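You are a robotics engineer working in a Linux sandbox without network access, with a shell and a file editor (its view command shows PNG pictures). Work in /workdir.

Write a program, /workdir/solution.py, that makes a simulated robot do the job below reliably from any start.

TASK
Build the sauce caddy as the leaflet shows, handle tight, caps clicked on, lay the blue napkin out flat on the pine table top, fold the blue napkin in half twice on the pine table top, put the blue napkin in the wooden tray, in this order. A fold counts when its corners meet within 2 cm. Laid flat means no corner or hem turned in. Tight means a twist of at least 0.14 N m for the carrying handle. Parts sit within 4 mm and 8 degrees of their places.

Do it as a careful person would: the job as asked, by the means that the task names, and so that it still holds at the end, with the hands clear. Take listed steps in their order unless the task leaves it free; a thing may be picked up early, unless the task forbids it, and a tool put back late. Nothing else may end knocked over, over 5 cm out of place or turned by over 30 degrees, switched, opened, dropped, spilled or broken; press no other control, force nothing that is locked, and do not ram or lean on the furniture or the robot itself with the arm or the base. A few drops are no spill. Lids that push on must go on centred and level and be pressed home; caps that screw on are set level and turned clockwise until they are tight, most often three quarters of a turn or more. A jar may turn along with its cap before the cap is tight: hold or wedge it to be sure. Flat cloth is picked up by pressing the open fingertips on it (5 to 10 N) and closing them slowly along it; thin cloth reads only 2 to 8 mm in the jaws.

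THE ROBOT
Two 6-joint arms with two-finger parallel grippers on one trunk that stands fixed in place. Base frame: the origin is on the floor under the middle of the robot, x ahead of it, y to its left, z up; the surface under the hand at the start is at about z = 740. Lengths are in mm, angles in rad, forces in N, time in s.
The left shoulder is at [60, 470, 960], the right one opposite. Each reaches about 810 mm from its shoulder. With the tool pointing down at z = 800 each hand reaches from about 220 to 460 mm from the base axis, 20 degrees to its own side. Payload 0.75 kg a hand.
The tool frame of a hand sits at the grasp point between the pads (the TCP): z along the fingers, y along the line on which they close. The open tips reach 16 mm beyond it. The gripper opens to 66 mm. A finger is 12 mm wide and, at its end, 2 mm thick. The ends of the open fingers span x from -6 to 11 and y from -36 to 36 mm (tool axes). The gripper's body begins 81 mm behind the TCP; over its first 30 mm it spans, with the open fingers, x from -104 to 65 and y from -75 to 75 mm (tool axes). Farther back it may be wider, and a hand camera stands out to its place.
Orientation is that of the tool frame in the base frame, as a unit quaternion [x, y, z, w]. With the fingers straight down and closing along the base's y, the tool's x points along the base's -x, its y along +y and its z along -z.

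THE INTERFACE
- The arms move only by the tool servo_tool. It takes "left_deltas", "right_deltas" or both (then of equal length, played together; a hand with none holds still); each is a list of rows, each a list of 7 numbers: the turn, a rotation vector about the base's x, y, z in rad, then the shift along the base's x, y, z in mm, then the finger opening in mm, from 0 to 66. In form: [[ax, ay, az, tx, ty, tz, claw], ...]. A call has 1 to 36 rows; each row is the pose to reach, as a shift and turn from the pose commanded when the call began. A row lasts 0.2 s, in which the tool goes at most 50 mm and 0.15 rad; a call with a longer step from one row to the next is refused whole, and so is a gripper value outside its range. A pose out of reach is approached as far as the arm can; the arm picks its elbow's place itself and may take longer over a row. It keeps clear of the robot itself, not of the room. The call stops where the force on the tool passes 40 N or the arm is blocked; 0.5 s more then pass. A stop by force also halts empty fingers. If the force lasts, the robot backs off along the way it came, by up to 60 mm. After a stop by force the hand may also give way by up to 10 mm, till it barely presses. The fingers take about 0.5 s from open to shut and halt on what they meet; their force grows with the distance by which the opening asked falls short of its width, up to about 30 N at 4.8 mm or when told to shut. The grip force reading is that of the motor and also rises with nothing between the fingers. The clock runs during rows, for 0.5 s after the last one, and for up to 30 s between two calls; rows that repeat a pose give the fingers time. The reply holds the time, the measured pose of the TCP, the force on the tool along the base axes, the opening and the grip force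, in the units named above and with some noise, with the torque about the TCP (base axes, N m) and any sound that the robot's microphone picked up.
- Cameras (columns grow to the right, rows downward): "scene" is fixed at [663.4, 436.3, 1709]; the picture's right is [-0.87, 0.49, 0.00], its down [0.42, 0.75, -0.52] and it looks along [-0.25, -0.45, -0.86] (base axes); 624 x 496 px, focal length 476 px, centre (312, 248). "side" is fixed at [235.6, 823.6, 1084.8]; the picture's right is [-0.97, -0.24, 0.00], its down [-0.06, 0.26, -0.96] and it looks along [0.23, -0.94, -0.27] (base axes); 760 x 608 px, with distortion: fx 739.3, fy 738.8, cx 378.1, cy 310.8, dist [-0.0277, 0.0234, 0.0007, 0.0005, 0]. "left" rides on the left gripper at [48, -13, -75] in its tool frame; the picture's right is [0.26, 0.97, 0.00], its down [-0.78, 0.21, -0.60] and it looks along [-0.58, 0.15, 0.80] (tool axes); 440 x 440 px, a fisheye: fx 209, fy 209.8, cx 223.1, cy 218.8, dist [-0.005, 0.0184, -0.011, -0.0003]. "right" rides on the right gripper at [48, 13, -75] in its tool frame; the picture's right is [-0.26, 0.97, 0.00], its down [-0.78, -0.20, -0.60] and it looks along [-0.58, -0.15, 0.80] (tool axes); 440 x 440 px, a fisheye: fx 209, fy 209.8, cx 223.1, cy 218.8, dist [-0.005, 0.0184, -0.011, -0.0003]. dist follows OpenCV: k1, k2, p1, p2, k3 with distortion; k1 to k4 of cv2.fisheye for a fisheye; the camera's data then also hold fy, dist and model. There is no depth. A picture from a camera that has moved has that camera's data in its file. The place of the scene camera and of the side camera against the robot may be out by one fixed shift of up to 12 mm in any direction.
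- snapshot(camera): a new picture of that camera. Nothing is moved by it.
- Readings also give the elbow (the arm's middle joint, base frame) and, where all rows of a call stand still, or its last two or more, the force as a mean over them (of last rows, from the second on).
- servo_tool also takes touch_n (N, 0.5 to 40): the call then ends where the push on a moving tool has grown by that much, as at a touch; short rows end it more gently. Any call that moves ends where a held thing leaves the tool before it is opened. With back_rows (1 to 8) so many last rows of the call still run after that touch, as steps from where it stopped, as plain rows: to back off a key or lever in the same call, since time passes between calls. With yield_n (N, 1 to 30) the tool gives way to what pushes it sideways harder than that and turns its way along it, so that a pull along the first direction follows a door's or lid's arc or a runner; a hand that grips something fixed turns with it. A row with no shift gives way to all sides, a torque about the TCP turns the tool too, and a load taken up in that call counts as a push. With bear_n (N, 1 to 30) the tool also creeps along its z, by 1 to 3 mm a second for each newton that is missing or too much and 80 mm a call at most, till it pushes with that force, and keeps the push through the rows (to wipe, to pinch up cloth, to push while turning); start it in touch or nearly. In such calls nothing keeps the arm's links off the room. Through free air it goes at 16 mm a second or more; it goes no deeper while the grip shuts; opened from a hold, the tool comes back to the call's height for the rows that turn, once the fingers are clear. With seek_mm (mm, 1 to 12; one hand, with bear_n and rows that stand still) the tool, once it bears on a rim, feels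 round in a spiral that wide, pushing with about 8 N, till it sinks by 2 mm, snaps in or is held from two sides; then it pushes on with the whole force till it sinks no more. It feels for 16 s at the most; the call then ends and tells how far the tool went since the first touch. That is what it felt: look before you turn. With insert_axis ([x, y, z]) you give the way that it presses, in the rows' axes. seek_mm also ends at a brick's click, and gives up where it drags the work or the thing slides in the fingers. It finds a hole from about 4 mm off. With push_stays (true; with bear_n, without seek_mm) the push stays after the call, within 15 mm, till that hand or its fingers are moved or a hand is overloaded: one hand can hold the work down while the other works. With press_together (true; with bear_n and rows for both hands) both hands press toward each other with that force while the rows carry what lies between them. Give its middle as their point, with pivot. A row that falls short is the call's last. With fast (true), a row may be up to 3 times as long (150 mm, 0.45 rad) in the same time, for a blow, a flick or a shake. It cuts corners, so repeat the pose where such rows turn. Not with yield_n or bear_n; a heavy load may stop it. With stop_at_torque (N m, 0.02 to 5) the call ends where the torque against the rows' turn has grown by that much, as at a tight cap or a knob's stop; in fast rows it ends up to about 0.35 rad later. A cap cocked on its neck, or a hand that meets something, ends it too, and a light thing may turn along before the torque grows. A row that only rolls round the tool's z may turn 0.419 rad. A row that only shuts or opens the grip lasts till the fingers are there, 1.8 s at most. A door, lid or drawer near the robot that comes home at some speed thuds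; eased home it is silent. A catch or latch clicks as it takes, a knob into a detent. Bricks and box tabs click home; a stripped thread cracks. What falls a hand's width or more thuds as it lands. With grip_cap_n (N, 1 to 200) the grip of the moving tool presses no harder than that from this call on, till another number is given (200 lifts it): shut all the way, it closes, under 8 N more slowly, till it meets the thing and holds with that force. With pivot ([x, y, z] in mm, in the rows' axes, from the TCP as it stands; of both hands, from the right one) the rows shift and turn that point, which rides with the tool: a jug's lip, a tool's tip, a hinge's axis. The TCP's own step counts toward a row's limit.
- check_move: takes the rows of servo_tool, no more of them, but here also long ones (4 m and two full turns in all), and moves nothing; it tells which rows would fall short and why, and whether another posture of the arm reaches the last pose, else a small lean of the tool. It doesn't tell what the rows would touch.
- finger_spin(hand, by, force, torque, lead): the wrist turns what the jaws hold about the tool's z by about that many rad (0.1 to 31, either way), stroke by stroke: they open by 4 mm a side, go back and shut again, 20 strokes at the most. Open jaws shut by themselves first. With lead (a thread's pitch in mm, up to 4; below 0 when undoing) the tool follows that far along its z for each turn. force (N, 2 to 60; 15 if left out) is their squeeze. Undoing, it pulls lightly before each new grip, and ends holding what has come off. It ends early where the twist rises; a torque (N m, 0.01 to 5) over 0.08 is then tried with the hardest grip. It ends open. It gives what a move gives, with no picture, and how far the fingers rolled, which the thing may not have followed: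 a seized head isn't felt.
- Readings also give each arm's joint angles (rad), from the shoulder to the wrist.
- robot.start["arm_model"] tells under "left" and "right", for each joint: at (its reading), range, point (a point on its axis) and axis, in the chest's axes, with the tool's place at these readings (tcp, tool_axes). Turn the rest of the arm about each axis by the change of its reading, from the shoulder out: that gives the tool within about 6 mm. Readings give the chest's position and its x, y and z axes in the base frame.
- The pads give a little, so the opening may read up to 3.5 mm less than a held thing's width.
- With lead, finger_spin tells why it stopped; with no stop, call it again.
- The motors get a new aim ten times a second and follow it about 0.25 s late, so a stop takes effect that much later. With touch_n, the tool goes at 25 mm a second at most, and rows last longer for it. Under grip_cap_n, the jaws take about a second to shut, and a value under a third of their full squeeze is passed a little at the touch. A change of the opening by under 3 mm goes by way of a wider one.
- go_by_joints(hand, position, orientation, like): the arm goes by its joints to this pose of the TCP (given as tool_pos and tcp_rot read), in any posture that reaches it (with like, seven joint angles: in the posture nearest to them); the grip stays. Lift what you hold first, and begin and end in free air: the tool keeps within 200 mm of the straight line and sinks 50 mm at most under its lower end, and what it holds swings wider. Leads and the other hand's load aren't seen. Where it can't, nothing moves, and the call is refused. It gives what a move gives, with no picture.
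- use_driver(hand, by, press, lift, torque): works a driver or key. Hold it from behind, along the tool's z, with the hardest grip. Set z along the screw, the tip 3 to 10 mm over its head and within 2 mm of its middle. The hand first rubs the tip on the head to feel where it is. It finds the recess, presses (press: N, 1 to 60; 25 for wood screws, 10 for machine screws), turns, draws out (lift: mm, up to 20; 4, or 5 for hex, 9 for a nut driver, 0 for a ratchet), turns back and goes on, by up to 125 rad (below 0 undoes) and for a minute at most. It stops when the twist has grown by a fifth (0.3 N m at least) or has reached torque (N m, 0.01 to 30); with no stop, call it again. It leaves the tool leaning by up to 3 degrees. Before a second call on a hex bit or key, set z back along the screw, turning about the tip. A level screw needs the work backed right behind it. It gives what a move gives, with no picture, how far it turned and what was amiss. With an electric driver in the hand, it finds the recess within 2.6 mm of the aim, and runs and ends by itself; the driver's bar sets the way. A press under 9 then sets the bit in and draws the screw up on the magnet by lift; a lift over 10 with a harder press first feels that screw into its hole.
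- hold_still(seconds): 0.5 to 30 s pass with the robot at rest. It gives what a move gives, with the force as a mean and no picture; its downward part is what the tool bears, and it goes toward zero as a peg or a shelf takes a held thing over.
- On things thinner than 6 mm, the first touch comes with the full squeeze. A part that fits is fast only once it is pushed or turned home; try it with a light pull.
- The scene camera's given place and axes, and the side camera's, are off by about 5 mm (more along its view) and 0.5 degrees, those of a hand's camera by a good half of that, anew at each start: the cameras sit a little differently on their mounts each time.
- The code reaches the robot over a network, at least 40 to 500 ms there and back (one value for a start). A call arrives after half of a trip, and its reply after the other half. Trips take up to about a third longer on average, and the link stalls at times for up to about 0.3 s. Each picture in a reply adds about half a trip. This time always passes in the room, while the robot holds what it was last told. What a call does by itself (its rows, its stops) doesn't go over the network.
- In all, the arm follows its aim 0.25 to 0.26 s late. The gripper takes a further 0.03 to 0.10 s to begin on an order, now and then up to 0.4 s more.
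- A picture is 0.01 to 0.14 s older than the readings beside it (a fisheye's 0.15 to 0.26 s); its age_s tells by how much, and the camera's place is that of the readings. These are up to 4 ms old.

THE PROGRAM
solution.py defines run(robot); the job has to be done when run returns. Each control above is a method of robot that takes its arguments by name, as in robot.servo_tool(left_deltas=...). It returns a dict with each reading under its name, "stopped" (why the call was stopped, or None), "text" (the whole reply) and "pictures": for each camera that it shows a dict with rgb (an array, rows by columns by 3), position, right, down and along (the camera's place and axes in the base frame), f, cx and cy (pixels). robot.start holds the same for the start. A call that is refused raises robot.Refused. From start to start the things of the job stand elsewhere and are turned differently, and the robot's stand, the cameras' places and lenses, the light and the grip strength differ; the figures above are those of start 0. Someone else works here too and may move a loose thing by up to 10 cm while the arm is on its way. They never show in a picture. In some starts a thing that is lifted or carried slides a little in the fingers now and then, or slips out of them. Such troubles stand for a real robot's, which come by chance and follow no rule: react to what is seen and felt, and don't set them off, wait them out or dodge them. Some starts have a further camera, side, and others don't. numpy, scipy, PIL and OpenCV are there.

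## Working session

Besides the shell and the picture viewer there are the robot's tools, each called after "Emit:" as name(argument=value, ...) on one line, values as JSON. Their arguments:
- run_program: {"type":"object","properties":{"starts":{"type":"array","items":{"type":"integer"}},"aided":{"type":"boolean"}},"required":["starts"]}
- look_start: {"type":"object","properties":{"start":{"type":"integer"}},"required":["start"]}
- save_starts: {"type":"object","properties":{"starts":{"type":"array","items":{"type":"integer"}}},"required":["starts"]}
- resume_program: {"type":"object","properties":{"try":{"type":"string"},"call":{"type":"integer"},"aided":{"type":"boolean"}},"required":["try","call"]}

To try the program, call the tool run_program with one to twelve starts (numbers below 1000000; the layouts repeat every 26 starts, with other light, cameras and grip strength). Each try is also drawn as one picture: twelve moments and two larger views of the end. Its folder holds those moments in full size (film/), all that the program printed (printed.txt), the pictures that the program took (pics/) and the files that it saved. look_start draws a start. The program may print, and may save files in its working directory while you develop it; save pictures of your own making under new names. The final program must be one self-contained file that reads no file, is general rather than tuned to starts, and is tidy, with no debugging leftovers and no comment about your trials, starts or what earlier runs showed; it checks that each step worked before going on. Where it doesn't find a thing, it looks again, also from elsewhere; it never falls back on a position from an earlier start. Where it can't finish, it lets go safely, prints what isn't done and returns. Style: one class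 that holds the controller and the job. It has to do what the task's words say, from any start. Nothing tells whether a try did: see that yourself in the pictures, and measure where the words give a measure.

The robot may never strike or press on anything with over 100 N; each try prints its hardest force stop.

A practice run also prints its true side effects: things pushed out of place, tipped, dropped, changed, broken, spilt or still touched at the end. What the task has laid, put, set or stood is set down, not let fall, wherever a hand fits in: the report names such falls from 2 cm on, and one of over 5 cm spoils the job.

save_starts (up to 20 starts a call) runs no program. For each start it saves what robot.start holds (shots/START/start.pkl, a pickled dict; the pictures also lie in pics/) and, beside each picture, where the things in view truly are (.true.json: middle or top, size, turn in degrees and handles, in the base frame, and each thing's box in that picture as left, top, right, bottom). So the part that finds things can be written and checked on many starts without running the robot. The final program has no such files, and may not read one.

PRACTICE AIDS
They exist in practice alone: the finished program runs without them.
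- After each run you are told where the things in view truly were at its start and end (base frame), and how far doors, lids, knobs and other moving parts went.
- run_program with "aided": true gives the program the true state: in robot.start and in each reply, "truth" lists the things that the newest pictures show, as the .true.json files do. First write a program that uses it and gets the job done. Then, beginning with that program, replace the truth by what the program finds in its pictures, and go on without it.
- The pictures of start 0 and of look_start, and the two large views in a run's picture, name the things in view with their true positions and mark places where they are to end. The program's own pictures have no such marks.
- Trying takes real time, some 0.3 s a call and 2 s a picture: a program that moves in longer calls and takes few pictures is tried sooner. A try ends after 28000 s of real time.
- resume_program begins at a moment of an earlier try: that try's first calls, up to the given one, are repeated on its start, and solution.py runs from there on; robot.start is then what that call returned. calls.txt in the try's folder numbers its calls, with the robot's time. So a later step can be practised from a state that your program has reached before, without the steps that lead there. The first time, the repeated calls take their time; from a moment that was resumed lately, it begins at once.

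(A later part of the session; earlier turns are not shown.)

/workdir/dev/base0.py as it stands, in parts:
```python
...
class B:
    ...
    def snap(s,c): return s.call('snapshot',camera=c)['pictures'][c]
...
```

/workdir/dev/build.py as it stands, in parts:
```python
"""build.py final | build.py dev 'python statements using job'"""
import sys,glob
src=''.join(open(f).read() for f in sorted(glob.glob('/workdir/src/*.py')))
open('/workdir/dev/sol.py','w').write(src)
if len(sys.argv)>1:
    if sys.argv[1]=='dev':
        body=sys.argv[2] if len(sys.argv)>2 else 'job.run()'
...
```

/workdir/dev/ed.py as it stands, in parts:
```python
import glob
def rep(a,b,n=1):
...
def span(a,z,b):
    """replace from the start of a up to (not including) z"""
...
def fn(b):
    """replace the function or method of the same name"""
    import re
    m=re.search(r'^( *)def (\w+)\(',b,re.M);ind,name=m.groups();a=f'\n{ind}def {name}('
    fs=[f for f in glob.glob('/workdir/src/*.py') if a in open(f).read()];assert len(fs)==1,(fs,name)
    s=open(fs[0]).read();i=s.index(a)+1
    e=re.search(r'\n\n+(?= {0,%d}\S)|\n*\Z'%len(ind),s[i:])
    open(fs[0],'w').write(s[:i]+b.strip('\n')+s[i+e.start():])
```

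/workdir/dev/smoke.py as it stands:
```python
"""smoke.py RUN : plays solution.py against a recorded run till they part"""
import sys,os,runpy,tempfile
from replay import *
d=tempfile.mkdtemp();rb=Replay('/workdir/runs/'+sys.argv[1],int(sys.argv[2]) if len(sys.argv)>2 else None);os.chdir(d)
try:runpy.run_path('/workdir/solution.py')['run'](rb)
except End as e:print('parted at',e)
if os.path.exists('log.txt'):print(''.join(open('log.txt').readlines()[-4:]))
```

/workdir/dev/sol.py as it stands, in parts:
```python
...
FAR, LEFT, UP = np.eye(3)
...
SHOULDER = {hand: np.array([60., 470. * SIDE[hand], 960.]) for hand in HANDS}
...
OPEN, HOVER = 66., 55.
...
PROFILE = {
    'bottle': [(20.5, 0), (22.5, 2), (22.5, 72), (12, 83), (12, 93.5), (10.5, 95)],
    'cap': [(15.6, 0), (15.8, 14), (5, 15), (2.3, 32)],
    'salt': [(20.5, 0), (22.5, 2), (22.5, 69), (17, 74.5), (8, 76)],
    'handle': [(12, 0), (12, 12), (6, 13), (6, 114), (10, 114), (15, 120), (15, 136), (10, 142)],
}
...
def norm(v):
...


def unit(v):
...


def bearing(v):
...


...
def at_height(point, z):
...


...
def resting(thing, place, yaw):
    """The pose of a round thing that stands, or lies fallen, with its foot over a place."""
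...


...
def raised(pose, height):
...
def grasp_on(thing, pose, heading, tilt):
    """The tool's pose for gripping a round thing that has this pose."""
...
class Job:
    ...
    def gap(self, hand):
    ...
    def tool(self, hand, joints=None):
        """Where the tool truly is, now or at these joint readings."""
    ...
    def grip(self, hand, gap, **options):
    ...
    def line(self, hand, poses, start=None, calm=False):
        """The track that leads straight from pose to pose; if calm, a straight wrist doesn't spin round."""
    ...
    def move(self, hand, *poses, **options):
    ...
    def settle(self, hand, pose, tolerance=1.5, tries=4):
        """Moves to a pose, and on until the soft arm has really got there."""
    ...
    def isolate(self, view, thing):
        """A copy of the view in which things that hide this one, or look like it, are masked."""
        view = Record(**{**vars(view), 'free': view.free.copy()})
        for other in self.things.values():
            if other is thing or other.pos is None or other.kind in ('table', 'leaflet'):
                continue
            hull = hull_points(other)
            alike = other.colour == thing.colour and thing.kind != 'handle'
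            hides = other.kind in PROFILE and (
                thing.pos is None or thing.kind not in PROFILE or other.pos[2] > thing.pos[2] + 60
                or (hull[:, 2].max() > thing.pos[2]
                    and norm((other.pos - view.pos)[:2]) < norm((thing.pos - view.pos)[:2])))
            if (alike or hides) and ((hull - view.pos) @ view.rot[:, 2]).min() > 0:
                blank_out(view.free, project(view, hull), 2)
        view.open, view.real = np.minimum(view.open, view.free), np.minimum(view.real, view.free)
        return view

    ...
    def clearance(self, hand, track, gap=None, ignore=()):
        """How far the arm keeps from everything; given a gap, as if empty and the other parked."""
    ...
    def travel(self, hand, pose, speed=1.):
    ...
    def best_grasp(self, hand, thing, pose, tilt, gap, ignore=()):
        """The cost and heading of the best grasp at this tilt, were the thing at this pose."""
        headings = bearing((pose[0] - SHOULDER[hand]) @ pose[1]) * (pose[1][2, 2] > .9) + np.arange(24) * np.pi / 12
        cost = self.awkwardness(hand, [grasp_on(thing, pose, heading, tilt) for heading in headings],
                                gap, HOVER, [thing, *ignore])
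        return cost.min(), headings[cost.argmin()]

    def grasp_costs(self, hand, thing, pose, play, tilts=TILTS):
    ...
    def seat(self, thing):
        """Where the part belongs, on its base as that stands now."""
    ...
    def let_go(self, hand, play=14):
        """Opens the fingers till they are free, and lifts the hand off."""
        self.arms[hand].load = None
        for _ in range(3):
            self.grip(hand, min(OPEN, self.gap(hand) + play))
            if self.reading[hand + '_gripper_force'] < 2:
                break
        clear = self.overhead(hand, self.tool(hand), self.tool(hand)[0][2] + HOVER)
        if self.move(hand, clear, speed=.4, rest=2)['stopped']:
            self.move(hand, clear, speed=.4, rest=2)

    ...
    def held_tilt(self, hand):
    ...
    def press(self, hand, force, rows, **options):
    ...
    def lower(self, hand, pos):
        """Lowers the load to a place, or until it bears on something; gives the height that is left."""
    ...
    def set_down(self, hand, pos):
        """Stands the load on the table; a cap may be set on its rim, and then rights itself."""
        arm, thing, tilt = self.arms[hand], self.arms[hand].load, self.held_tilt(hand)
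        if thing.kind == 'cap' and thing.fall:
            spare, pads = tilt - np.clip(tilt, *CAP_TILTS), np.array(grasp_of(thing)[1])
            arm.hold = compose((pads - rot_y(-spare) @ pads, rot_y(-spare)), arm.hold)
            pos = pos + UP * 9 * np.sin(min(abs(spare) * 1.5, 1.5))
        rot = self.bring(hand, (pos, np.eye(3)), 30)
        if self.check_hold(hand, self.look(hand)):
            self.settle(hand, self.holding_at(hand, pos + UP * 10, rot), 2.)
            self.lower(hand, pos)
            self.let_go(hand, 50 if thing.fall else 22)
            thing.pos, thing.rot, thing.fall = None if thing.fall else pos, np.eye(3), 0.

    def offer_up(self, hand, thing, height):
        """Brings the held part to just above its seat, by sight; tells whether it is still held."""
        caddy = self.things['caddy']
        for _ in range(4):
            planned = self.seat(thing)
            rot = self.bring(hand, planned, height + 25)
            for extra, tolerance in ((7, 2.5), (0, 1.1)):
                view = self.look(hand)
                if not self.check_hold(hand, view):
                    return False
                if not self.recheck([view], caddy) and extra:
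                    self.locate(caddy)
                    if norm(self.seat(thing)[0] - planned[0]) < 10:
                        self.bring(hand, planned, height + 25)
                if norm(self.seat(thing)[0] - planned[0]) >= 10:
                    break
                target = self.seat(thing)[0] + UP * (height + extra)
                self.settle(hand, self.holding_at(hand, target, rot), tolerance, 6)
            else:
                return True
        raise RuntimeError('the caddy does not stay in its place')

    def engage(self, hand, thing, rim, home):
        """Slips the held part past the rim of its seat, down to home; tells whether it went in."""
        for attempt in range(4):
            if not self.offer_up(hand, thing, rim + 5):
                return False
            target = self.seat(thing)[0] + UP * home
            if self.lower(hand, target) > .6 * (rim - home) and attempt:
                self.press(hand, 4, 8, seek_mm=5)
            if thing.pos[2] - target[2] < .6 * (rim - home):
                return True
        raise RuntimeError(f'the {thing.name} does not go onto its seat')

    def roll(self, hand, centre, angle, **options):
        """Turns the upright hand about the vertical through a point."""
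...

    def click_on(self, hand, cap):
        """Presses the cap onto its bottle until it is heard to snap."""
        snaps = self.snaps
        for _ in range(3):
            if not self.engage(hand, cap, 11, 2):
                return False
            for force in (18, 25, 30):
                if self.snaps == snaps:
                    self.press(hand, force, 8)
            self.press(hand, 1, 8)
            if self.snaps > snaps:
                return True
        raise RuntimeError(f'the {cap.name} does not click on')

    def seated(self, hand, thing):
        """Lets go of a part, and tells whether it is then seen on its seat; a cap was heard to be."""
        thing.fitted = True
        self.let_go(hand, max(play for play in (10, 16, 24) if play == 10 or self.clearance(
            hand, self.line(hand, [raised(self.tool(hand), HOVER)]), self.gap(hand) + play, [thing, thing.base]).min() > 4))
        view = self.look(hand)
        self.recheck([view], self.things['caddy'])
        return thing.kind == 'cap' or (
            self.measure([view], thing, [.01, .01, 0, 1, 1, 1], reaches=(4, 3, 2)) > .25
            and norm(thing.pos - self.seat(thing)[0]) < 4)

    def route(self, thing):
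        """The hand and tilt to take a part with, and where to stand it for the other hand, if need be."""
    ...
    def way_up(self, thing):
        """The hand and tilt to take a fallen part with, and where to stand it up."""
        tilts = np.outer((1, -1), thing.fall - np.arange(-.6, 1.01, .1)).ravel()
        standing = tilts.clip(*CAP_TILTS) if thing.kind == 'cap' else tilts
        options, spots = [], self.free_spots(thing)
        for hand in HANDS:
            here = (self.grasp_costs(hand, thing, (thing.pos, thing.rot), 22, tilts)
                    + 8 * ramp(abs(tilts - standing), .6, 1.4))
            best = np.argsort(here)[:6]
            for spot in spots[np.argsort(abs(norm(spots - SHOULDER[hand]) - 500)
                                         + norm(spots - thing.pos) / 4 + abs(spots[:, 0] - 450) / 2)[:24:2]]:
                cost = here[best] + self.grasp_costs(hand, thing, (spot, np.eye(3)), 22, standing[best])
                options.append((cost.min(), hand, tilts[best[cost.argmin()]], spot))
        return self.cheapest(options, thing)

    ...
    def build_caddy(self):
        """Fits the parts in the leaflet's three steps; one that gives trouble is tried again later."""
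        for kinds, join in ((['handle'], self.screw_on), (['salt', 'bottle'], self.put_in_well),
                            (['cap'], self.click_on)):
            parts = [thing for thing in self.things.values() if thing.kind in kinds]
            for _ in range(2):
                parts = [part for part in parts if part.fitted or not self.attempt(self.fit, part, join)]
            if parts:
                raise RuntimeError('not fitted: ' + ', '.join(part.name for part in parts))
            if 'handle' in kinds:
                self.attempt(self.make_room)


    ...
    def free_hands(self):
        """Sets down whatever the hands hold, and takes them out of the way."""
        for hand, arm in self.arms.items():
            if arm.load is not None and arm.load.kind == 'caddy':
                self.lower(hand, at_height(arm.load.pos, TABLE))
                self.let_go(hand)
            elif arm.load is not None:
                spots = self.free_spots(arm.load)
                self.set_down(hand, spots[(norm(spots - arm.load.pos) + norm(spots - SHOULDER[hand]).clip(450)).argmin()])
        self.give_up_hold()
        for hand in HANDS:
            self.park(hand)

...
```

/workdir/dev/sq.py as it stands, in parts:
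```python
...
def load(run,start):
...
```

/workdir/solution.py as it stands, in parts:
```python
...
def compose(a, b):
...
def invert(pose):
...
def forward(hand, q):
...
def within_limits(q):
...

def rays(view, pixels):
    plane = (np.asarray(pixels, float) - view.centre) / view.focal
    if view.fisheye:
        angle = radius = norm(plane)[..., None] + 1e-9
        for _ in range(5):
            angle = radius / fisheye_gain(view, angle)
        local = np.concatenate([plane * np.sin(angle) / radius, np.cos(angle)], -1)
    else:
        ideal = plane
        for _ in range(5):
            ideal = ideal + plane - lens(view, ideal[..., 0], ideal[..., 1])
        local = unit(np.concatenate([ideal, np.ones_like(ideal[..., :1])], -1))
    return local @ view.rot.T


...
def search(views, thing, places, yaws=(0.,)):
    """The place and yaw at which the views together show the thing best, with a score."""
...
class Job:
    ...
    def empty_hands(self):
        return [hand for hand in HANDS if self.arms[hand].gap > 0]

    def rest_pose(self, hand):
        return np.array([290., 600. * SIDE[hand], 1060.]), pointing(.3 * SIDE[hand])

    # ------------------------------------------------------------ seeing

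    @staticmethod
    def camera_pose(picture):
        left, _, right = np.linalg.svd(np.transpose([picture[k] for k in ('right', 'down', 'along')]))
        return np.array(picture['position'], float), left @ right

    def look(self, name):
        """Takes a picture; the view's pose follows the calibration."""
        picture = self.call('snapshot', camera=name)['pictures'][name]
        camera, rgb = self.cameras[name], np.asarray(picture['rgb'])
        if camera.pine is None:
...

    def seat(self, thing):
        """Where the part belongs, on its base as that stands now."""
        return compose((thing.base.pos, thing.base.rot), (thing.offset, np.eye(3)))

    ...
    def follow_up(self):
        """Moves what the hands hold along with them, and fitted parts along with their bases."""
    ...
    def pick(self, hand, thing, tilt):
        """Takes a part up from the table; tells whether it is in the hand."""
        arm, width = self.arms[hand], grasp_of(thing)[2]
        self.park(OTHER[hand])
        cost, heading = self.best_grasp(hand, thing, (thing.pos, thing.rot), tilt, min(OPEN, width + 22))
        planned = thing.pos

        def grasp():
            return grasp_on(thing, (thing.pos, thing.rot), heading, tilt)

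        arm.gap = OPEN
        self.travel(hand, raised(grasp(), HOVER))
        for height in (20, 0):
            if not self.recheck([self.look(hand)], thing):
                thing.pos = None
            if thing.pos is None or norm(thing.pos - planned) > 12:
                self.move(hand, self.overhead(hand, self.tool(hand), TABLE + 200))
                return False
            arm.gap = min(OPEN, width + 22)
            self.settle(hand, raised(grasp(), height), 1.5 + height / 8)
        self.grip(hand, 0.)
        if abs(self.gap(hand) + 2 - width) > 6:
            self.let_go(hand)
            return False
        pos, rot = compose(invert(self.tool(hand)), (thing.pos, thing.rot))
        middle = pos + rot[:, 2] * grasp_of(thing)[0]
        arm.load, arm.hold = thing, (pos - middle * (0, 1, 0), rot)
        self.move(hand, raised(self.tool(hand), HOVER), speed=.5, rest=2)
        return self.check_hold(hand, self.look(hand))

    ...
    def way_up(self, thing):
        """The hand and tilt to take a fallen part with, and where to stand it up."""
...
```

```bash
cd /workdir/dev; grep -n "snaps" sol.py; grep -o "heard: .*" ../runs/09[0-8]_start*/log.txt | grep -v "heard: snap'\]" | cut -c1-100| head -30; python3 - <<'E'
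import cv2,numpy as np
a=cv2.imread('/workdir/v/a.png');cv2.imwrite('/workdir/v/a.png',np.hstack([a[:1500],a[1500:]]))
E
sed -n '/^class Job/,/def send/p' sol.py
```

```text
891:        self.snaps = self.steps_done = 0
914:        self.snaps += any(line.startswith('heard') and 'snap' in line for line in reply['text'].split('\n'))
1049:        picture = self.call('snapshot', camera=name)['pictures'][name]
1703:        snaps = self.snaps
1708:                if self.snaps == snaps:
1711:            if self.snaps > snaps:
../runs/090_start8/log.txt:heard: thud', 'stopped in row 31 (right hand): the held thing left the to
../runs/094_start28/log.txt:heard: thud', 'stopped in row 14 (left hand): the held thing left the to
../runs/094_start28/log.txt:heard: thud', 'stopped in row 15 (left hand): the held thing left the to
../runs/094_start44/log.txt:heard: snap', 'stopped in row 8 (left hand): it sank and bears again, or
../runs/097_start58/log.txt:heard: thud', 'stopped in row 16 (left hand): the held thing left the to
../runs/097_start72/log.txt:heard: pop']
../runs/098_start103/log.txt:heard: pop']
class Job:
    """Controls the robot and does the job. A step that can't be done raises RuntimeError."""

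    def __init__(self, robot):
        self.robot = robot
        self.reading = dict(robot.start)
        self.snaps = self.steps_done = 0
        self.things = {}
        self.heap = np.zeros((0, 3))
        self.bench = self.napkin = None
        self.crease, self.rumples, self.last_hold = np.inf, 0., np.zeros(3)
        self.cameras = {}
        self.arms = {}
        for name, picture in robot.start['pictures'].items():
            camera = self.cameras[name] = Record(pine=None, mount=self.camera_pose(picture))
            if name in HANDS:
                camera.mount = compose(invert(self.read_pose(name)), camera.mount)
                camera.error = unknown([.006] * 3 + [3, 3, 6])
                self.arms[name] = Record(
                    error=unknown([.025, .02, .02, .06, .04, .05, 5, 5, 5]), gap=OPEN, load=None,
                    play=np.radians([.08, .5, .4, .15, .25, .1]), slack=np.zeros(6))
            else:
                camera.error = unknown([.009] * 3 + [8, 8, 12])

    # ------------------------------------------------------------ moving

    def call(self, control, **arguments):
        reply = getattr(self.robot, control)(**arguments)
        self.reading.update(reply)
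        self.snaps += any(line.startswith('heard') and 'snap' in line for line in reply['text'].split('\n'))
        self.follow_up()
        return reply

    def read_pose(self, hand):
        return (np.array(self.reading[hand + '_tool_pos'], float),
                Rotation.from_quat(self.reading[hand + '_tcp_rot']).as_matrix())

    def gap(self, hand):
        return self.reading[hand + '_finger_gap']

    def joints(self, hand):
        return inverse(hand, *self.read_pose(hand), self.reading[hand + '_joint angles'][4])

    def joints_for(self, hand, pose, roll=0.):
        error = self.arms[hand].error.value
        return inverse(hand, pose[0] - error[6:], pose[1], roll) - error[:6]

    def tool(self, hand, joints=None):
        """Where the tool truly is, now or at these joint readings."""
        error = self.arms[hand].error.value
        pos, rot = forward(hand, (self.joints(hand) if joints is None else joints) + error[:6])
        return pos + error[6:], rot

    def send(self, steps, **options):
```

View /workdir/v/a.png

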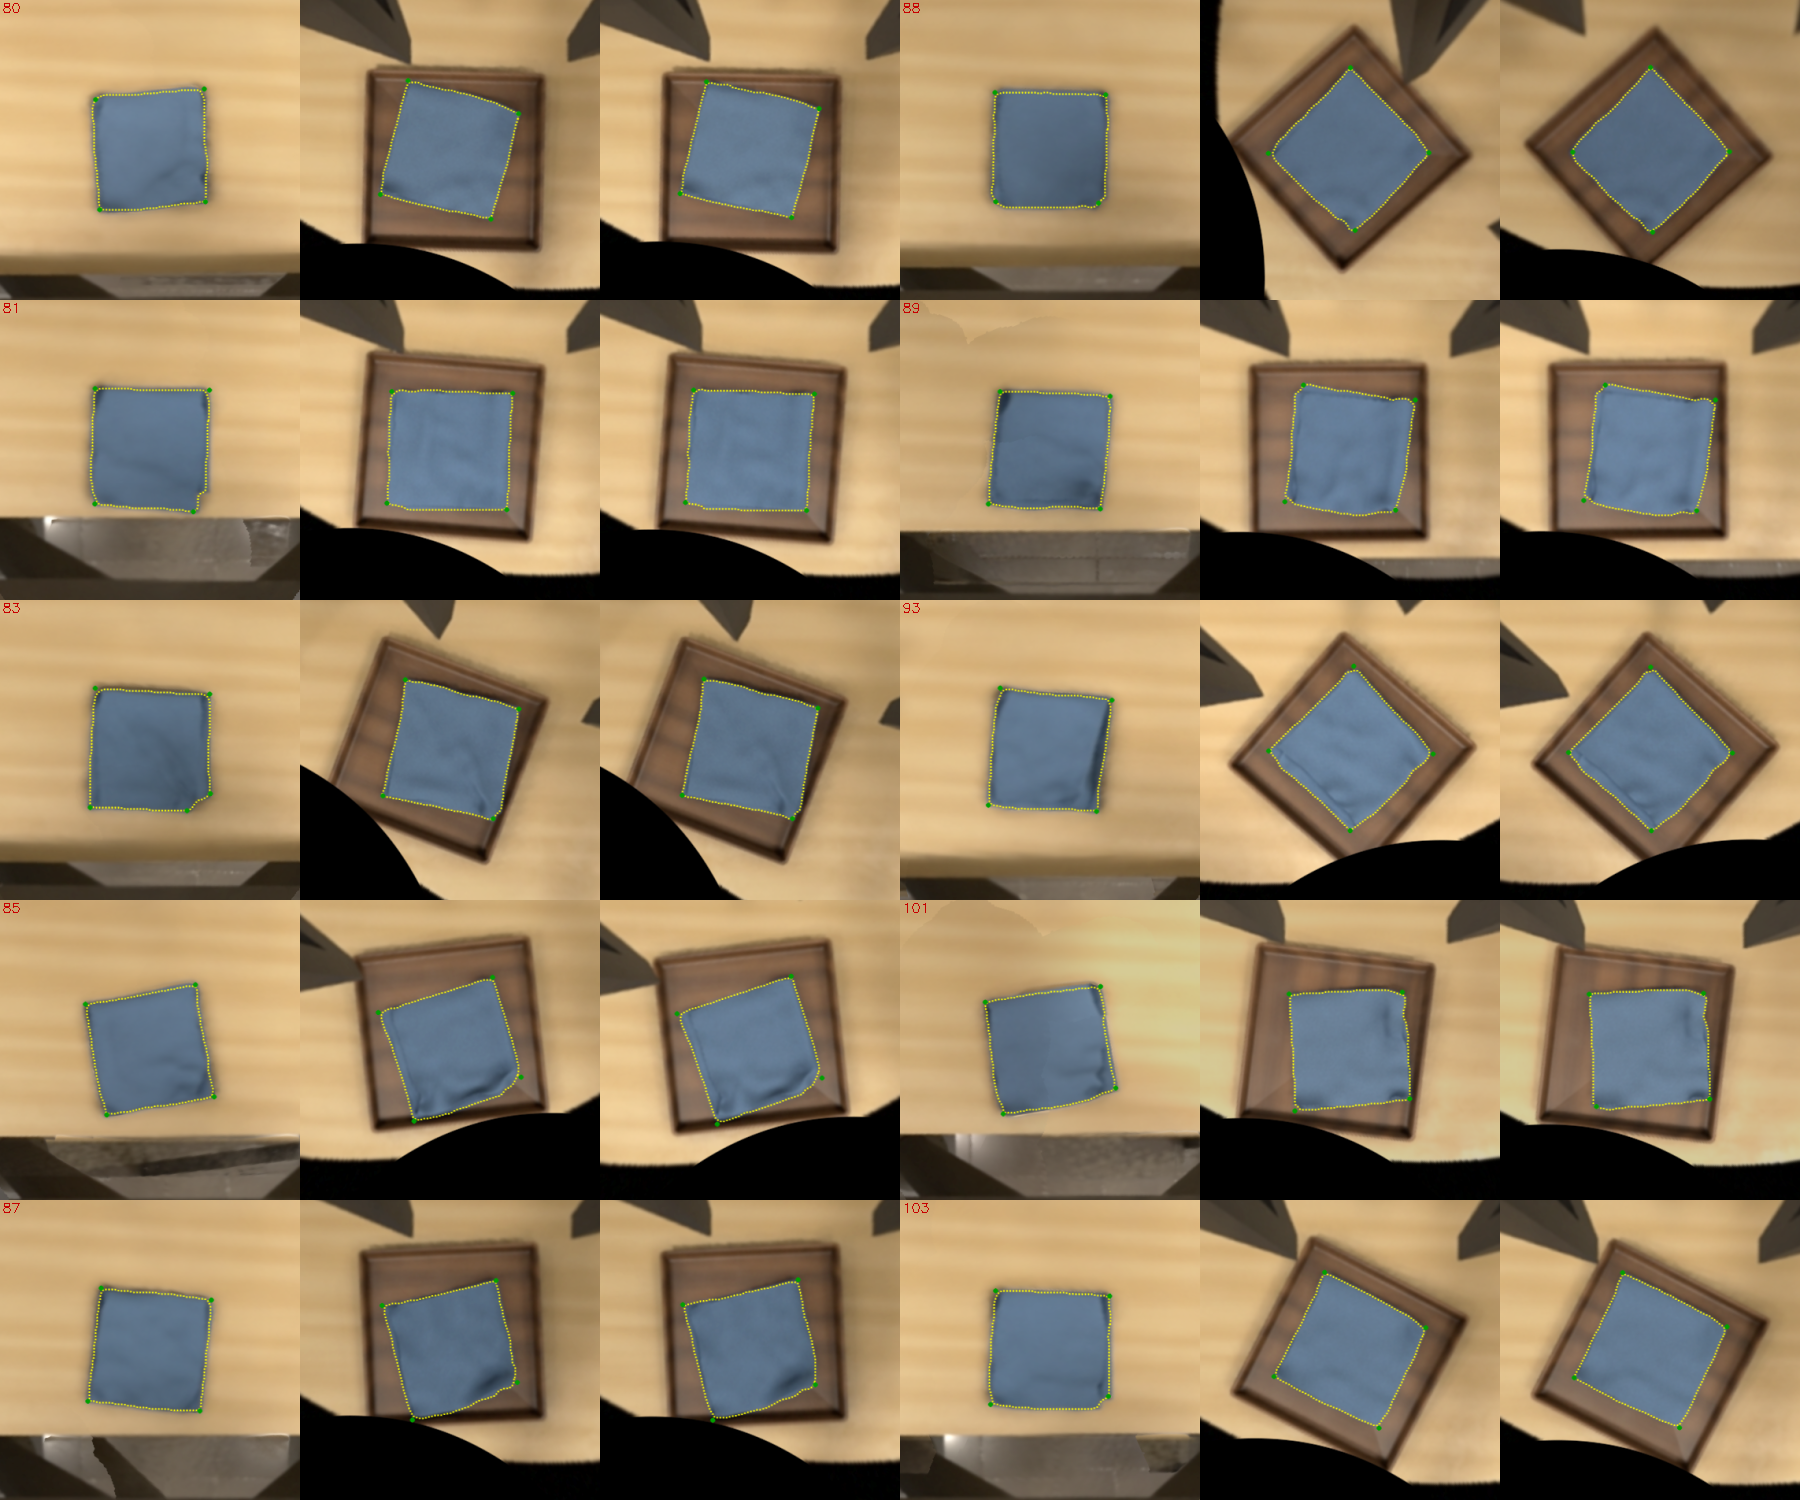

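```bash
cd /workdir/dev; grep -B6 -A7 "heard: pop" ../runs/097_start72/log.txt | cut -c1-150; grep -l "heard: pop" ../runs/*/log.txt; python3 - <<'E'
from ed import *
rep('''        self.snaps += any(line.startswith('heard') and 'snap' in line for line in reply['text'].split('\\n'))
''','''        heard = ' '.join(line for line in reply['text'].split('\\n') if line.startswith('heard'))
        self.sounds += re.findall(r'\\b(?:snap|pop)', heard)
''')
rep("        self.snaps = self.steps_done = 0\n","        self.steps_done = 0\n        self.sounds = []\n")
fn('''
    def click_on(self, hand, cap):
        """Presses the cap onto its bottle until it is heard to snap."""
        self.sounds = []
        for _ in range(3):
            if not self.engage(hand, cap, 11, 2):
                return False
            self.press_home(hand)
            if 'snap' in self.sounds:
                break
        for _ in range(3):
            if self.sounds[-1:] == ['pop']:
                self.grip(hand, self.gap(hand) + 10)
                self.grip(hand, 0.)
                self.press_home(hand)
        if self.sounds[-1:] != ['snap']:
            raise RuntimeError(f'the {cap.name} does not click on')
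        return True

    def press_home(self, hand):
        """Presses harder and harder until the last sound is a snap, and eases off."""
        for force in (18, 25, 30):
            if self.sounds[-1:] != ['snap']:
                self.press(hand, force, 8)
        self.press(hand, 1, 8)
''')
fn('''
    def engage(self, hand, thing, rim, home):
        """Slips the held part past the rim of its seat, down to home; tells whether it went in."""
        for attempt in range(6):
            if not self.offer_up(hand, thing, rim + 5):
                return False
            target = self.seat(thing)[0] + UP * home
            if self.lower(hand, target) > .6 * (rim - home) and attempt and thing.kind != 'handle':
                self.press(hand, 4, 8, seek_mm=5)
            if thing.pos[2] - target[2] < .6 * (rim - home) and norm((thing.pos - target)[:2]) < 12:
                return True
        raise RuntimeError(f'the {thing.name} does not go onto its seat')
''')
rep('''        self.let_go(hand, max(play for play in (10, 16, 24) if play == 10 or self.clearance(
            hand, self.line(hand, [raised(self.tool(hand), HOVER)]), self.gap(hand) + play, [thing, thing.base]).min() > 4))
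''','''        way_out = self.line(hand, [raised(self.tool(hand), HOVER)])
        plays = [play for play in (16, 24)
                 if self.clearance(hand, way_out, self.gap(hand) + play, [thing, thing.base]).min() > 4]
        self.let_go(hand, max(plays, default=10))
''')
rep('''                self.set_down(hand, spots[(norm(spots - arm.load.pos) + norm(spots - SHOULDER[hand]).clip(450)).argmin()])
''','''                cost = norm(spots - arm.load.pos) + norm(spots - SHOULDER[hand]).clip(450)
                self.set_down(hand, spots[cost.argmin()])
''')
rep('''        headings = bearing((pose[0] - SHOULDER[hand]) @ pose[1]) * (pose[1][2, 2] > .9) + np.arange(24) * np.pi / 12
''','''        headings = np.arange(48) * np.pi / 24
        if pose[1][2, 2] > .9:
            headings = headings[::2] + bearing((pose[0] - SHOULDER[hand]) @ pose[1])
''')
rep('''                cost = here[best] + self.grasp_costs(hand, thing, (spot, np.eye(3)), 22, standing[best])
''','''                there = self.grasp_costs(hand, thing, (spot, np.eye(3)), 22, standing[best])
                cost = here[best] + np.minimum(there, 50)
''')
rep('"""The hand and tilt to take a fallen part with, and where to stand it up."""','"""The hand and tilt to take a fallen part with, and where to stand it up or else lay it down."""')
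rep('''            pos = pos + UP * 9 * np.sin(min(abs(spare) * 1.5, 1.5))
        rot = self.bring''','''            pos = pos + UP * 9 * np.sin(min(abs(spare) * 1.5, 1.5))
        elif thing.fall and np.isinf(self.grasp_costs(hand, thing, (pos, np.eye(3)), 12, [tilt, .93 * tilt])).all():
            self.lay_down(hand, pos)
            return
        rot = self.bring''')
rep('''    def offer_up(self''','''    def lay_down(self, hand, pos):
        """Lays the load on its side with its head toward the shoulder, for a better grasp."""
        thing, tilt = self.arms[hand].load, self.held_tilt(hand)
        inward = unit(at_height(SHOULDER[hand] - pos, 0))
        pose = resting(thing, pos - inward * PROFILE[thing.kind][-1][1] / 2, bearing(inward))
        grasp = grasp_on(thing, pose, self.best_grasp(hand, thing, pose, tilt, OPEN)[1], tilt)
        self.travel(hand, raised(grasp, HOVER), speed=.8)
        self.settle(hand, raised(grasp, 12), 3.)
        self.move(hand, grasp, speed=.15, rest=1, touch_n=9)
        self.let_go(hand, 50)
        thing.pos = None

    def offer_up(self''')
rep("alike = other.colour == thing.colour and thing.kind != 'handle'","""alike = other.colour == thing.colour and (
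                thing.kind != 'handle' or (thing.pos is None and other.kind == 'tray'))""")
rep('''            for _ in range(2):
                parts = [part''','''            for _ in range(3):
                parts = [part''')
E
head -75 sol.py; sed -n '/^def cloth_outline/,/^def /p' sol.py | head -5
```

```text
285 t604   measure caddy [453.5 647.9 740. ] d [ 0.1 -0.  -0. ] axis [0. 0.] share 0.78 [T [452.0, 646.0] z[740.0, 780.0] tilt 0 yaw -111.0]
286 t605   settle 1 [-0.6  0.4 -1.1] [-0.2 -0.4  0.1]
286 t605 > lower (left,[474.5, 601.6, 834.0])
287 t607 = lower 0.20 gaps 30.9 65.7
288 t609   < servo_tool {'bear_n': 18}  ['heard: snap']
288 t609   press (18, 8) {} moved [ 4.1  1.6 -7.5] F [-4.5, -0.7, 20.0] gap 31.0 load-seat [ 3.5  3.3 -5.3]
289 t612   < servo_tool {'bear_n': 1}  ['heard: pop']
289 t612   press (1, 8) {} moved [-3.8 -1.3  0.2] F [-0.2, 0.2, 1.1] gap 30.7 load-seat [-0.6  1.9 -5.1]
289 t612 > seated (left,yellow cap)
290 t613   < servo_tool {}  ['heard: snap']
292 t615   measure caddy [453.8 647.9 740. ] d [ 0.3 -0.   0. ] axis [0. 0.] share 0.78 [T [452.0, 646.0] z[740.0, 780.0] tilt 0 yaw -111.0]
292 t615 = seated True gaps 54.5 65.7
292 t615 > fit (red cap,click_on)
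292 t615 > route (red cap)
../runs/097_start72/log.txt
../runs/098_start103/log.txt
"""Builds the sauce caddy, then spreads the napkin, folds it twice and lays it in the tray.

Lengths are in mm and angles in rad. A pose is a position and a rotation matrix in the base
frame. The arms and cameras are calibrated against the things on the table at the start, and
every thing is looked at again just before and after it is handled.
"""
from itertools import permutations, product
from types import SimpleNamespace as Record

import cv2
import numpy as np
from scipy.interpolate import CubicHermiteSpline
from scipy.ndimage import gaussian_filter1d, minimum_filter1d
from scipy.spatial import KDTree
from scipy.spatial.transform import Rotation

FAR, LEFT, UP = np.eye(3)
TABLE = 740.
GAMMA = 1.9
TIME_LIMIT = 2300.  # After this many seconds the napkin is not taken up anew.

STEPS = ('build the sauce caddy', 'lay the napkin flat', 'fold it in half', 'fold it in half again',
         'put it in the tray')

# The robot.
HANDS = ('left', 'right')
SIDE = {'left': 1, 'right': -1}
OTHER = {'left': 'right', 'right': 'left'}
SHOULDER = {hand: np.array([60., 470. * SIDE[hand], 960.]) for hand in HANDS}
UPPER_ARM, CRANK, FOREARM, HAND_LENGTH = 305.94, 0.1974, 300., 199.7
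JOINT_LOW = np.array([-2.9, -1.7, 0.52, -2.9, -1.7, -2.9])
JOINT_HIGH = np.array([2.9, 1.205, 2.9, 2.9, 2.08, 2.9])
STAND = np.array([162., 860.])  # The x and z of the upper front edge of the robot's body, with its margin.
OPEN, HOVER = 66., 55.
FINGERTIP = np.array([3.7, 0., 16.])
TILTS = np.array([0, .15, .3, .45, .6, .7, .8, .9, 1., 1.2, 1.45, -.15, -.3, -.5])
# The inner and outer edge of the shut finger on the tool's +y side: (outward along y, tip, root).
FINGER_EDGES = [(-1, (-2.7, .15, 12), (-19.7, 5, -35)), (1, (9.35, 2.85, 12), (14.7, 14.65, -15))]
# The left hand's first views: its place, the spot it points at, its heading. The right mirrors it.
SURVEY = [(330, 540, 1090, 430, 440, -.3), (500, 600, 1040, 520, 420, -1.4),
          (540, 340, 1020, 530, 290, -2.2), (390, 380, 980, 400, 240, -.4),
          (320, 230, 1110, 450, 170, -.2), (400, 50, 1050, 500, -20, -.5),
          (410, 100, 990, 450, 190, 1.), (470, 310, 1010, 620, 300, 0.)]

# The things. Round ones are given by their outline, as (radius, height) from the foot up.
PROFILE = {
    'bottle': [(20.5, 0), (22.5, 2), (22.5, 72), (12, 83), (12, 93.5), (10.5, 95)],
    'cap': [(15.6, 0), (15.8, 14), (5, 15), (2.3, 32)],
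    'salt': [(20.5, 0), (22.5, 2), (22.5, 69), (17, 74.5), (8, 76)],
    'handle': [(12, 0), (12, 12), (6, 13), (6, 114), (10, 114), (15, 120), (15, 136), (10, 142)],
}
CYLINDERS = {'bottle': [(22.5, 0, 78), (12, 78, 95)], 'cap': [(16, 0, 14), (5, 14, 32)],
             'salt': [(22.5, 0, 76)], 'handle': [(12, 0, 12), (6, 12, 114), (15, 114, 142)]}
# Where each part is gripped: the height on it, that point's place in the tool frame, the width there.
GRASP = {'bottle': (90., (3, 0, 11), 24.), 'cap': (8., (3, 0, 11), 32.),
         'salt': (62., (3, 0, 9), 45.), 'handle': (128., (0, 0, 4), 30.)}
# The tilts at which fallen parts come to rest, and where they are gripped then.
FALLS = {'bottle': [1.571], 'cap': [1.571, 2.2], 'salt': [1.571], 'handle': [1.546]}
FALLEN_GRASP = {'bottle': (58., (3, 0, 6), 45.), 'cap': (8., (3, 0, 9), 32.),
                'salt': (56., (3, 0, 6), 45.), 'handle': (75., (3, 0, 7), 12.)}
CAP_TILTS = (-.6, .85)  # The tool's tilts at which it can set a cap on the table.
BOX = {'caddy': (68., 68., 28.), 'tray': (110., 110., 22.), 'table': (350., 700., 0.)}
WELL_OFFSET, WELL_RADIUS, WELL_FLOOR = 36., 23.4, 8.
CAP_SEAT = 84.
NAPKIN, FLAT, HALVED = 300., 289., 145.  # The napkin's side: stretched, lying flat, folded.
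RELEASE_HEIGHT = 15.  # How high over the table the fingertips end a fold.
LEAFLET_HALF, LEAFLET_LEAN, LEAFLET_HEIGHT, LEAFLET_DEPTH = 210., 152., 265., 193.
SAUCES = ('green', 'yellow', 'red')
# The leaflet's plan, seen from above with the caddy's brass plate toward -y.
WELL_OF = {'red': (-1, 1), 'yellow': (1, 1), 'green': (-1, -1), 'white': (1, -1)}


# ---------------------------------------------------------------- geometry

def rot_x(angle):
def cloth_outline(views, centre, half_x, half_y, step):
    """The largest patch of cloth on a level, as points 1 mm apart that run anticlockwise."""
    points = grid(centre, half_x, half_y, step).reshape(-1, int(2 * half_x / step) + 1, 3)
    mask = cv2.morphologyEx(cloth_at(views, points).astype(np.uint8), cv2.MORPH_OPEN, np.ones((3, 3)))
    contours, _ = cv2.findContours(mask, cv2.RETR_EXTERNAL, cv2.CHAIN_APPROX_NONE)
```

```bash
cd /workdir/dev; python3 - <<'E'
from ed import *
rep('''                self.grip(hand, self.gap(hand) + 10)
                self.grip(hand, 0.)
''','''                self.grip(hand, self.gap(hand) + 7)
            if self.sounds[-1:] == ['pop']:
                self.grip(hand, 0.)
''')
rep('"""Presses the cap onto its bottle until it is heard to snap."""','"""Presses the cap onto its bottle until it is heard to snap, and anew if it pops off."""')
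rep("from itertools import","import re\nfrom itertools import")
rep("TIME_LIMIT = 2300.","TIME_LIMIT = 2150.")
E
python3 build.py final; python3 - <<'E'
import ast,re,collections,builtins
s=open('/workdir/solution.py').read();t=ast.parse(s)
words=collections.Counter(re.findall(r'\w+',s))
for n in ast.walk(t):
    if isinstance(n,ast.FunctionDef):
        if words[n.name]<2:print('unused fn',n.name)
        st={x.id for x in ast.walk(n) if isinstance(x,ast.Name) and isinstance(x.ctx,ast.Store)}|{a.arg for a in n.args.args}
        ld={x.id for x in ast.walk(n) if isinstance(x,ast.Name) and isinstance(x.ctx,ast.Load)}
        if st-ld-{'_'}:print(n.name,'unused',st-ld-{'_'})
ld={x.id for x in ast.walk(t) if isinstance(x,ast.Name) and isinstance(x.ctx,ast.Load)}
g={};exec(s,g);print('unused globals',[k for k in g if k not in ld])
def codes(c):
    yield c
    for k in c.co_consts:
        if hasattr(k,'co_code'):yield from codes(k)
import dis
print('undefined',{i.argval for c in codes(compile(s,'x','exec')) for i in dis.get_instructions(c) if i.opname=='LOAD_GLOBAL' and i.argval not in g and not hasattr(builtins,i.argval)})
at=[x for x in ast.walk(t) if isinstance(x,ast.Attribute) and isinstance(x.value,ast.Name) and x.value.id=='self']
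print('missing attrs',{x.attr for x in at if isinstance(x.ctx,ast.Load)}-{x.attr for x in at if isinstance(x.ctx,ast.Store)}-set(dir(g['Job'])))
print([l for l in s.split('\n') if len(l)>120 or re.search(r'#|print\(|open\(|truth|^class',l)]); print('\n\n\n\n' in s)
E
timeout 100 python3 - <<'E'
from replay import *
j=at('098_start98',171);t=j.things['salt'];t.fall=1.571;t.pos,t.rot=resting(t,np.array([708.1,-229.2,740]),np.arctan2(54.7,-17))
j.sounds=[]
t0=time.time();hand,tilt,spot=j.way_up(t);print(hand,tilt,spot,time.time()-t0)
def follow(tracks,speed=1,rest=0,**o):
    for h,tr in tracks.items():
        q=tr[-1];p,r=forward(h,q);j.reading[h+'_tool_pos']=p;j.reading[h+'_tcp_rot']=Rotation.from_matrix(r).as_quat();j.reading[h+'_joint angles']=[q[0],q[1],0,*q[2:]]
        j.follow_up();print(p.round(),r[:,2].round(2),within_limits(np.array(tr)).all(),t.pos.round(),t.rot[:,2].round(2))
    return {'stopped':None}
j.follow=follow;j.stay=lambda *a,**k:{'stopped':None};j.reading['right_gripper_force']=0
g=grasp_on(t,(t.pos,t.rot),j.best_grasp(hand,t,(t.pos,t.rot),tilt,66)[1],tilt);j.travel(hand,raised(g,HOVER));j.move(hand,g)
a=j.arms[hand];a.load,a.hold=t,compose(invert(j.tool(hand)),(t.pos,t.rot));j.move(hand,raised(g,HOVER))
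lg=j.let_go;P=[];j.let_go=lambda *a:(P.append(t.pos),lg(*a))
j.set_down(hand,spot);t.pos=P[0];print(j.way_up(t))
print(re.findall(r'\b(?:snap|pop)','heard: snap'))
E
timeout 100 python3 smoke.py 098_start80 | tail -3
```

```text
unused fn rays
unused fn __init__
rest_pose unused {'self'}
seat unused {'self'}
pick unused {'cost'}
unused globals ['__builtins__', '__doc__', 'rays']
undefined set()
missing attrs set()
['TIME_LIMIT = 2150.  # After this many seconds the napkin is not taken up anew.', '# The robot.', "STAND = np.array([162., 860.])  # The x and z of the upper front edge of the robot's body, with its margin.", "# The inner and outer edge of the shut finger on the tool's +y side: (outward along y, tip, root).", "# The left hand's first views: its place, the spot it points at, its heading. The right mirrors it.", '# The things. Round ones are given by their outline, as (radius, height) from the foot up.', "# Where each part is gripped: the height on it, that point's place in the tool frame, the width there.", '# The tilts at which fallen parts come to rest, and where they are gripped then.', "CAP_TILTS = (-.6, .85)  # The tool's tilts at which it can set a cap on the table.", "NAPKIN, FLAT, HALVED = 300., 289., 145.  # The napkin's side: stretched, lying flat, folded.", 'RELEASE_HEIGHT = 15.  # How high over the table the fingertips end a fold.', "# The leaflet's plan, seen from above with the caddy's brass plate toward -y.", '# ---------------------------------------------------------------- geometry', '# ---------------------------------------------------------------- pictures', '    # Toward its outline a glossy part mirrors the table, and only a tint of its own colour is left.', '# ---------------------------------------------------------------- finding things',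 '# ---------------------------------------------------------------- measuring things', "# ---------------------------------------------------------------- the napkin's shape", '# ---------------------------------------------------------------- room to move', 'class Job:', '    # ------------------------------------------------------------ moving', '    # ------------------------------------------------------------ seeing', '    # ------------------------------------------------------------ planning', '    # ------------------------------------------------------------ handling parts', '    # ------------------------------------------------------------ handling cloth', '    # ------------------------------------------------------------ laying the napkin flat', '    # ------------------------------------------------------------ folding and putting away', '    # ------------------------------------------------------------ the job', "            print(f'Trouble: {trouble}.')", "        print('Not done: ' + '; '.join(undone) + '.' if undone else 'All done.')"]
True
right 1.371 [ 456.88 -300.02  740.  ] 1.2764873504638672
[ 689. -181.  818.] [ 0.6  -0.02 -0.8 ] True [ 708. -229.  763.] [-0.3   0.95 -0.  ]
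[ 689. -182.  764.] [ 0.6  -0.02 -0.8 ] True [ 708. -229.  763.] [-0.3   0.95 -0.  ]
[ 689. -181.  818.] [ 0.6  -0.02 -0.8 ] True [ 708. -229.  818.] [-0.3   0.95 -0.  ]
[ 458. -316.  827.] [ 0.91  0.34 -0.23] True [ 457. -300.  770.] [ 0. -0.  1.]
All done.
Traceback (most recent call last):
  File "<stdin>", line 14, in <module>
  File "<string>", line 59, in f
  File "/workdir/dev/sol.py", line 1631, in set_down
    if self.check_hold(hand, self.look(hand)):
                             ~~~~~~~~~^^^^^^
  File "/workdir/dev/sol.py", line 1052, in look
    picture = self.call('snapshot', camera=name)['pictures'][name]
              ~~~~~~~~~^^^^^^^^^^^^^^^^^^^^^^^^^
  File "<string>", line 30, in call
  File "/workdir/dev/sol.py", line 914, in call
    reply = getattr(self.robot, control)(**arguments)
  File "/workdir/dev/replay.py", line 21, in f
    if s.n>=len(s.L) or s.L[s.n][0]!=name or (s.stop and s.n>s.stop): raise End(s.n,name)
                                                                      ^^^^^^^^^^^^^^^^^^^
replay.End: (172, 'snapshot')
```

```bash
cd /workdir/dev; python3 - <<'E'
from ed import *
span('def rays(','\ndef ','')
rep("        cost, heading = self.best_grasp(hand, thing, (thing.pos","        _, heading = self.best_grasp(hand, thing, (thing.pos")
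rep("    def rest_pose(self, hand):","    @staticmethod\n    def rest_pose(hand):")
rep("    def seat(self, thing):","    @staticmethod\n    def seat(thing):")
s=open('build.py').read().replace("    open('/workdir/solution.py'","    src=__import__('re').sub(r'\\n{4,}','\\n\\n\\n',src)\n    open('/workdir/solution.py'");open('build.py','w').write(s)
E
python3 build.py final; (timeout 100 python3 smoke.py 098_start103 | tail -3) & timeout 100 python3 - <<'E'
from replay import *
j=at('098_start98',171);t=j.things['salt'];t.fall=1.571;t.pos,t.rot=resting(t,np.array([708.1,-229.2,740]),np.arctan2(54.7,-17))
hand,tilt,spot=j.way_up(t)
def follow(tracks,speed=1,rest=0,**o):
    for h,tr in tracks.items():
        q=tr[-1];p,r=forward(h,q);j.reading[h+'_tool_pos']=p;j.reading[h+'_tcp_rot']=Rotation.from_matrix(r).as_quat();j.reading[h+'_joint angles']=[q[0],q[1],0,*q[2:]]
        j.follow_up();print(p.round(),r[:,2].round(2),within_limits(np.array(tr)).all(),t.pos.round(),t.rot[:,2].round(2))
    return {'stopped':None}
j.follow=follow;j.stay=lambda *a,**k:{'stopped':None};j.reading['right_gripper_force']=0
g=grasp_on(t,(t.pos,t.rot),j.best_grasp(hand,t,(t.pos,t.rot),tilt,66)[1],tilt);j.travel(hand,raised(g,HOVER));j.move(hand,g)
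a=j.arms[hand];a.load,a.hold=t,compose(invert(j.tool(hand)),(t.pos,t.rot));j.move(hand,raised(g,HOVER))
lg=j.let_go;P=[];j.let_go=lambda *a:(P.append(t.pos),lg(*a))
j.lay_down(hand,spot);t.pos=P[0];print(j.way_up(t))
E
wait; grep -c "rays(" ../solution.py; tail -5 ../solution.py
```

```text
[ 689. -181.  818.] [ 0.6  -0.02 -0.8 ] True [ 708. -229.  763.] [-0.3   0.95 -0.  ]
[ 689. -182.  764.] [ 0.6  -0.02 -0.8 ] True [ 708. -229.  763.] [-0.3   0.95 -0.  ]
[ 689. -181.  818.] [ 0.6  -0.02 -0.8 ] True [ 708. -229.  818.] [-0.3   0.95 -0.  ]
[ 435. -313.  823.] [ 0.1   0.21 -0.97] False [ 492. -285.  818.] [-0.92 -0.39 -0.  ]
[ 435. -313.  781.] [ 0.11  0.21 -0.97] True [ 492. -285.  775.] [-0.92 -0.39 -0.  ]
[ 436. -313.  769.] [ 0.11  0.21 -0.97] True [ 492. -285.  763.] [-0.92 -0.39 -0.  ]
[ 435. -313.  823.] [ 0.1   0.21 -0.97] True [ 492. -285.  763.] [-0.92 -0.39 -0.  ]
['right', np.float64(0.8710000000000001), array([ 456.88, -375.02,  740.  ])]
Trouble: the left arm does not get to where it is sent.
parted at (309, 'servo_tool')
0
        undone = STEPS[self.steps_done:]
        print('Not done: ' + '; '.join(undone) + '.' if undone else 'All done.')

def run(robot):
    Job(robot).run()
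```

```bash
cd /workdir/dev; printf '\n\ndef run(robot):\n    Job(robot).run()\n' > ../src/99_run.py; python3 build.py final; python3 - <<'E'
import re
s=open('/workdir/solution.py').read()
print([m.group(0) for m in re.finditer(r'[^\n]+\n\n?(?:def|class) \w+',s) if not m.group(0).startswith('# ---')]);exec(s,{})
E
tail -6 ../solution.py; cp ../solution.py final_099.py
```

```text
[]
        undone = STEPS[self.steps_done:]
        print('Not done: ' + '; '.join(undone) + '.' if undone else 'All done.')


def run(robot):
    Job(robot).run()
```

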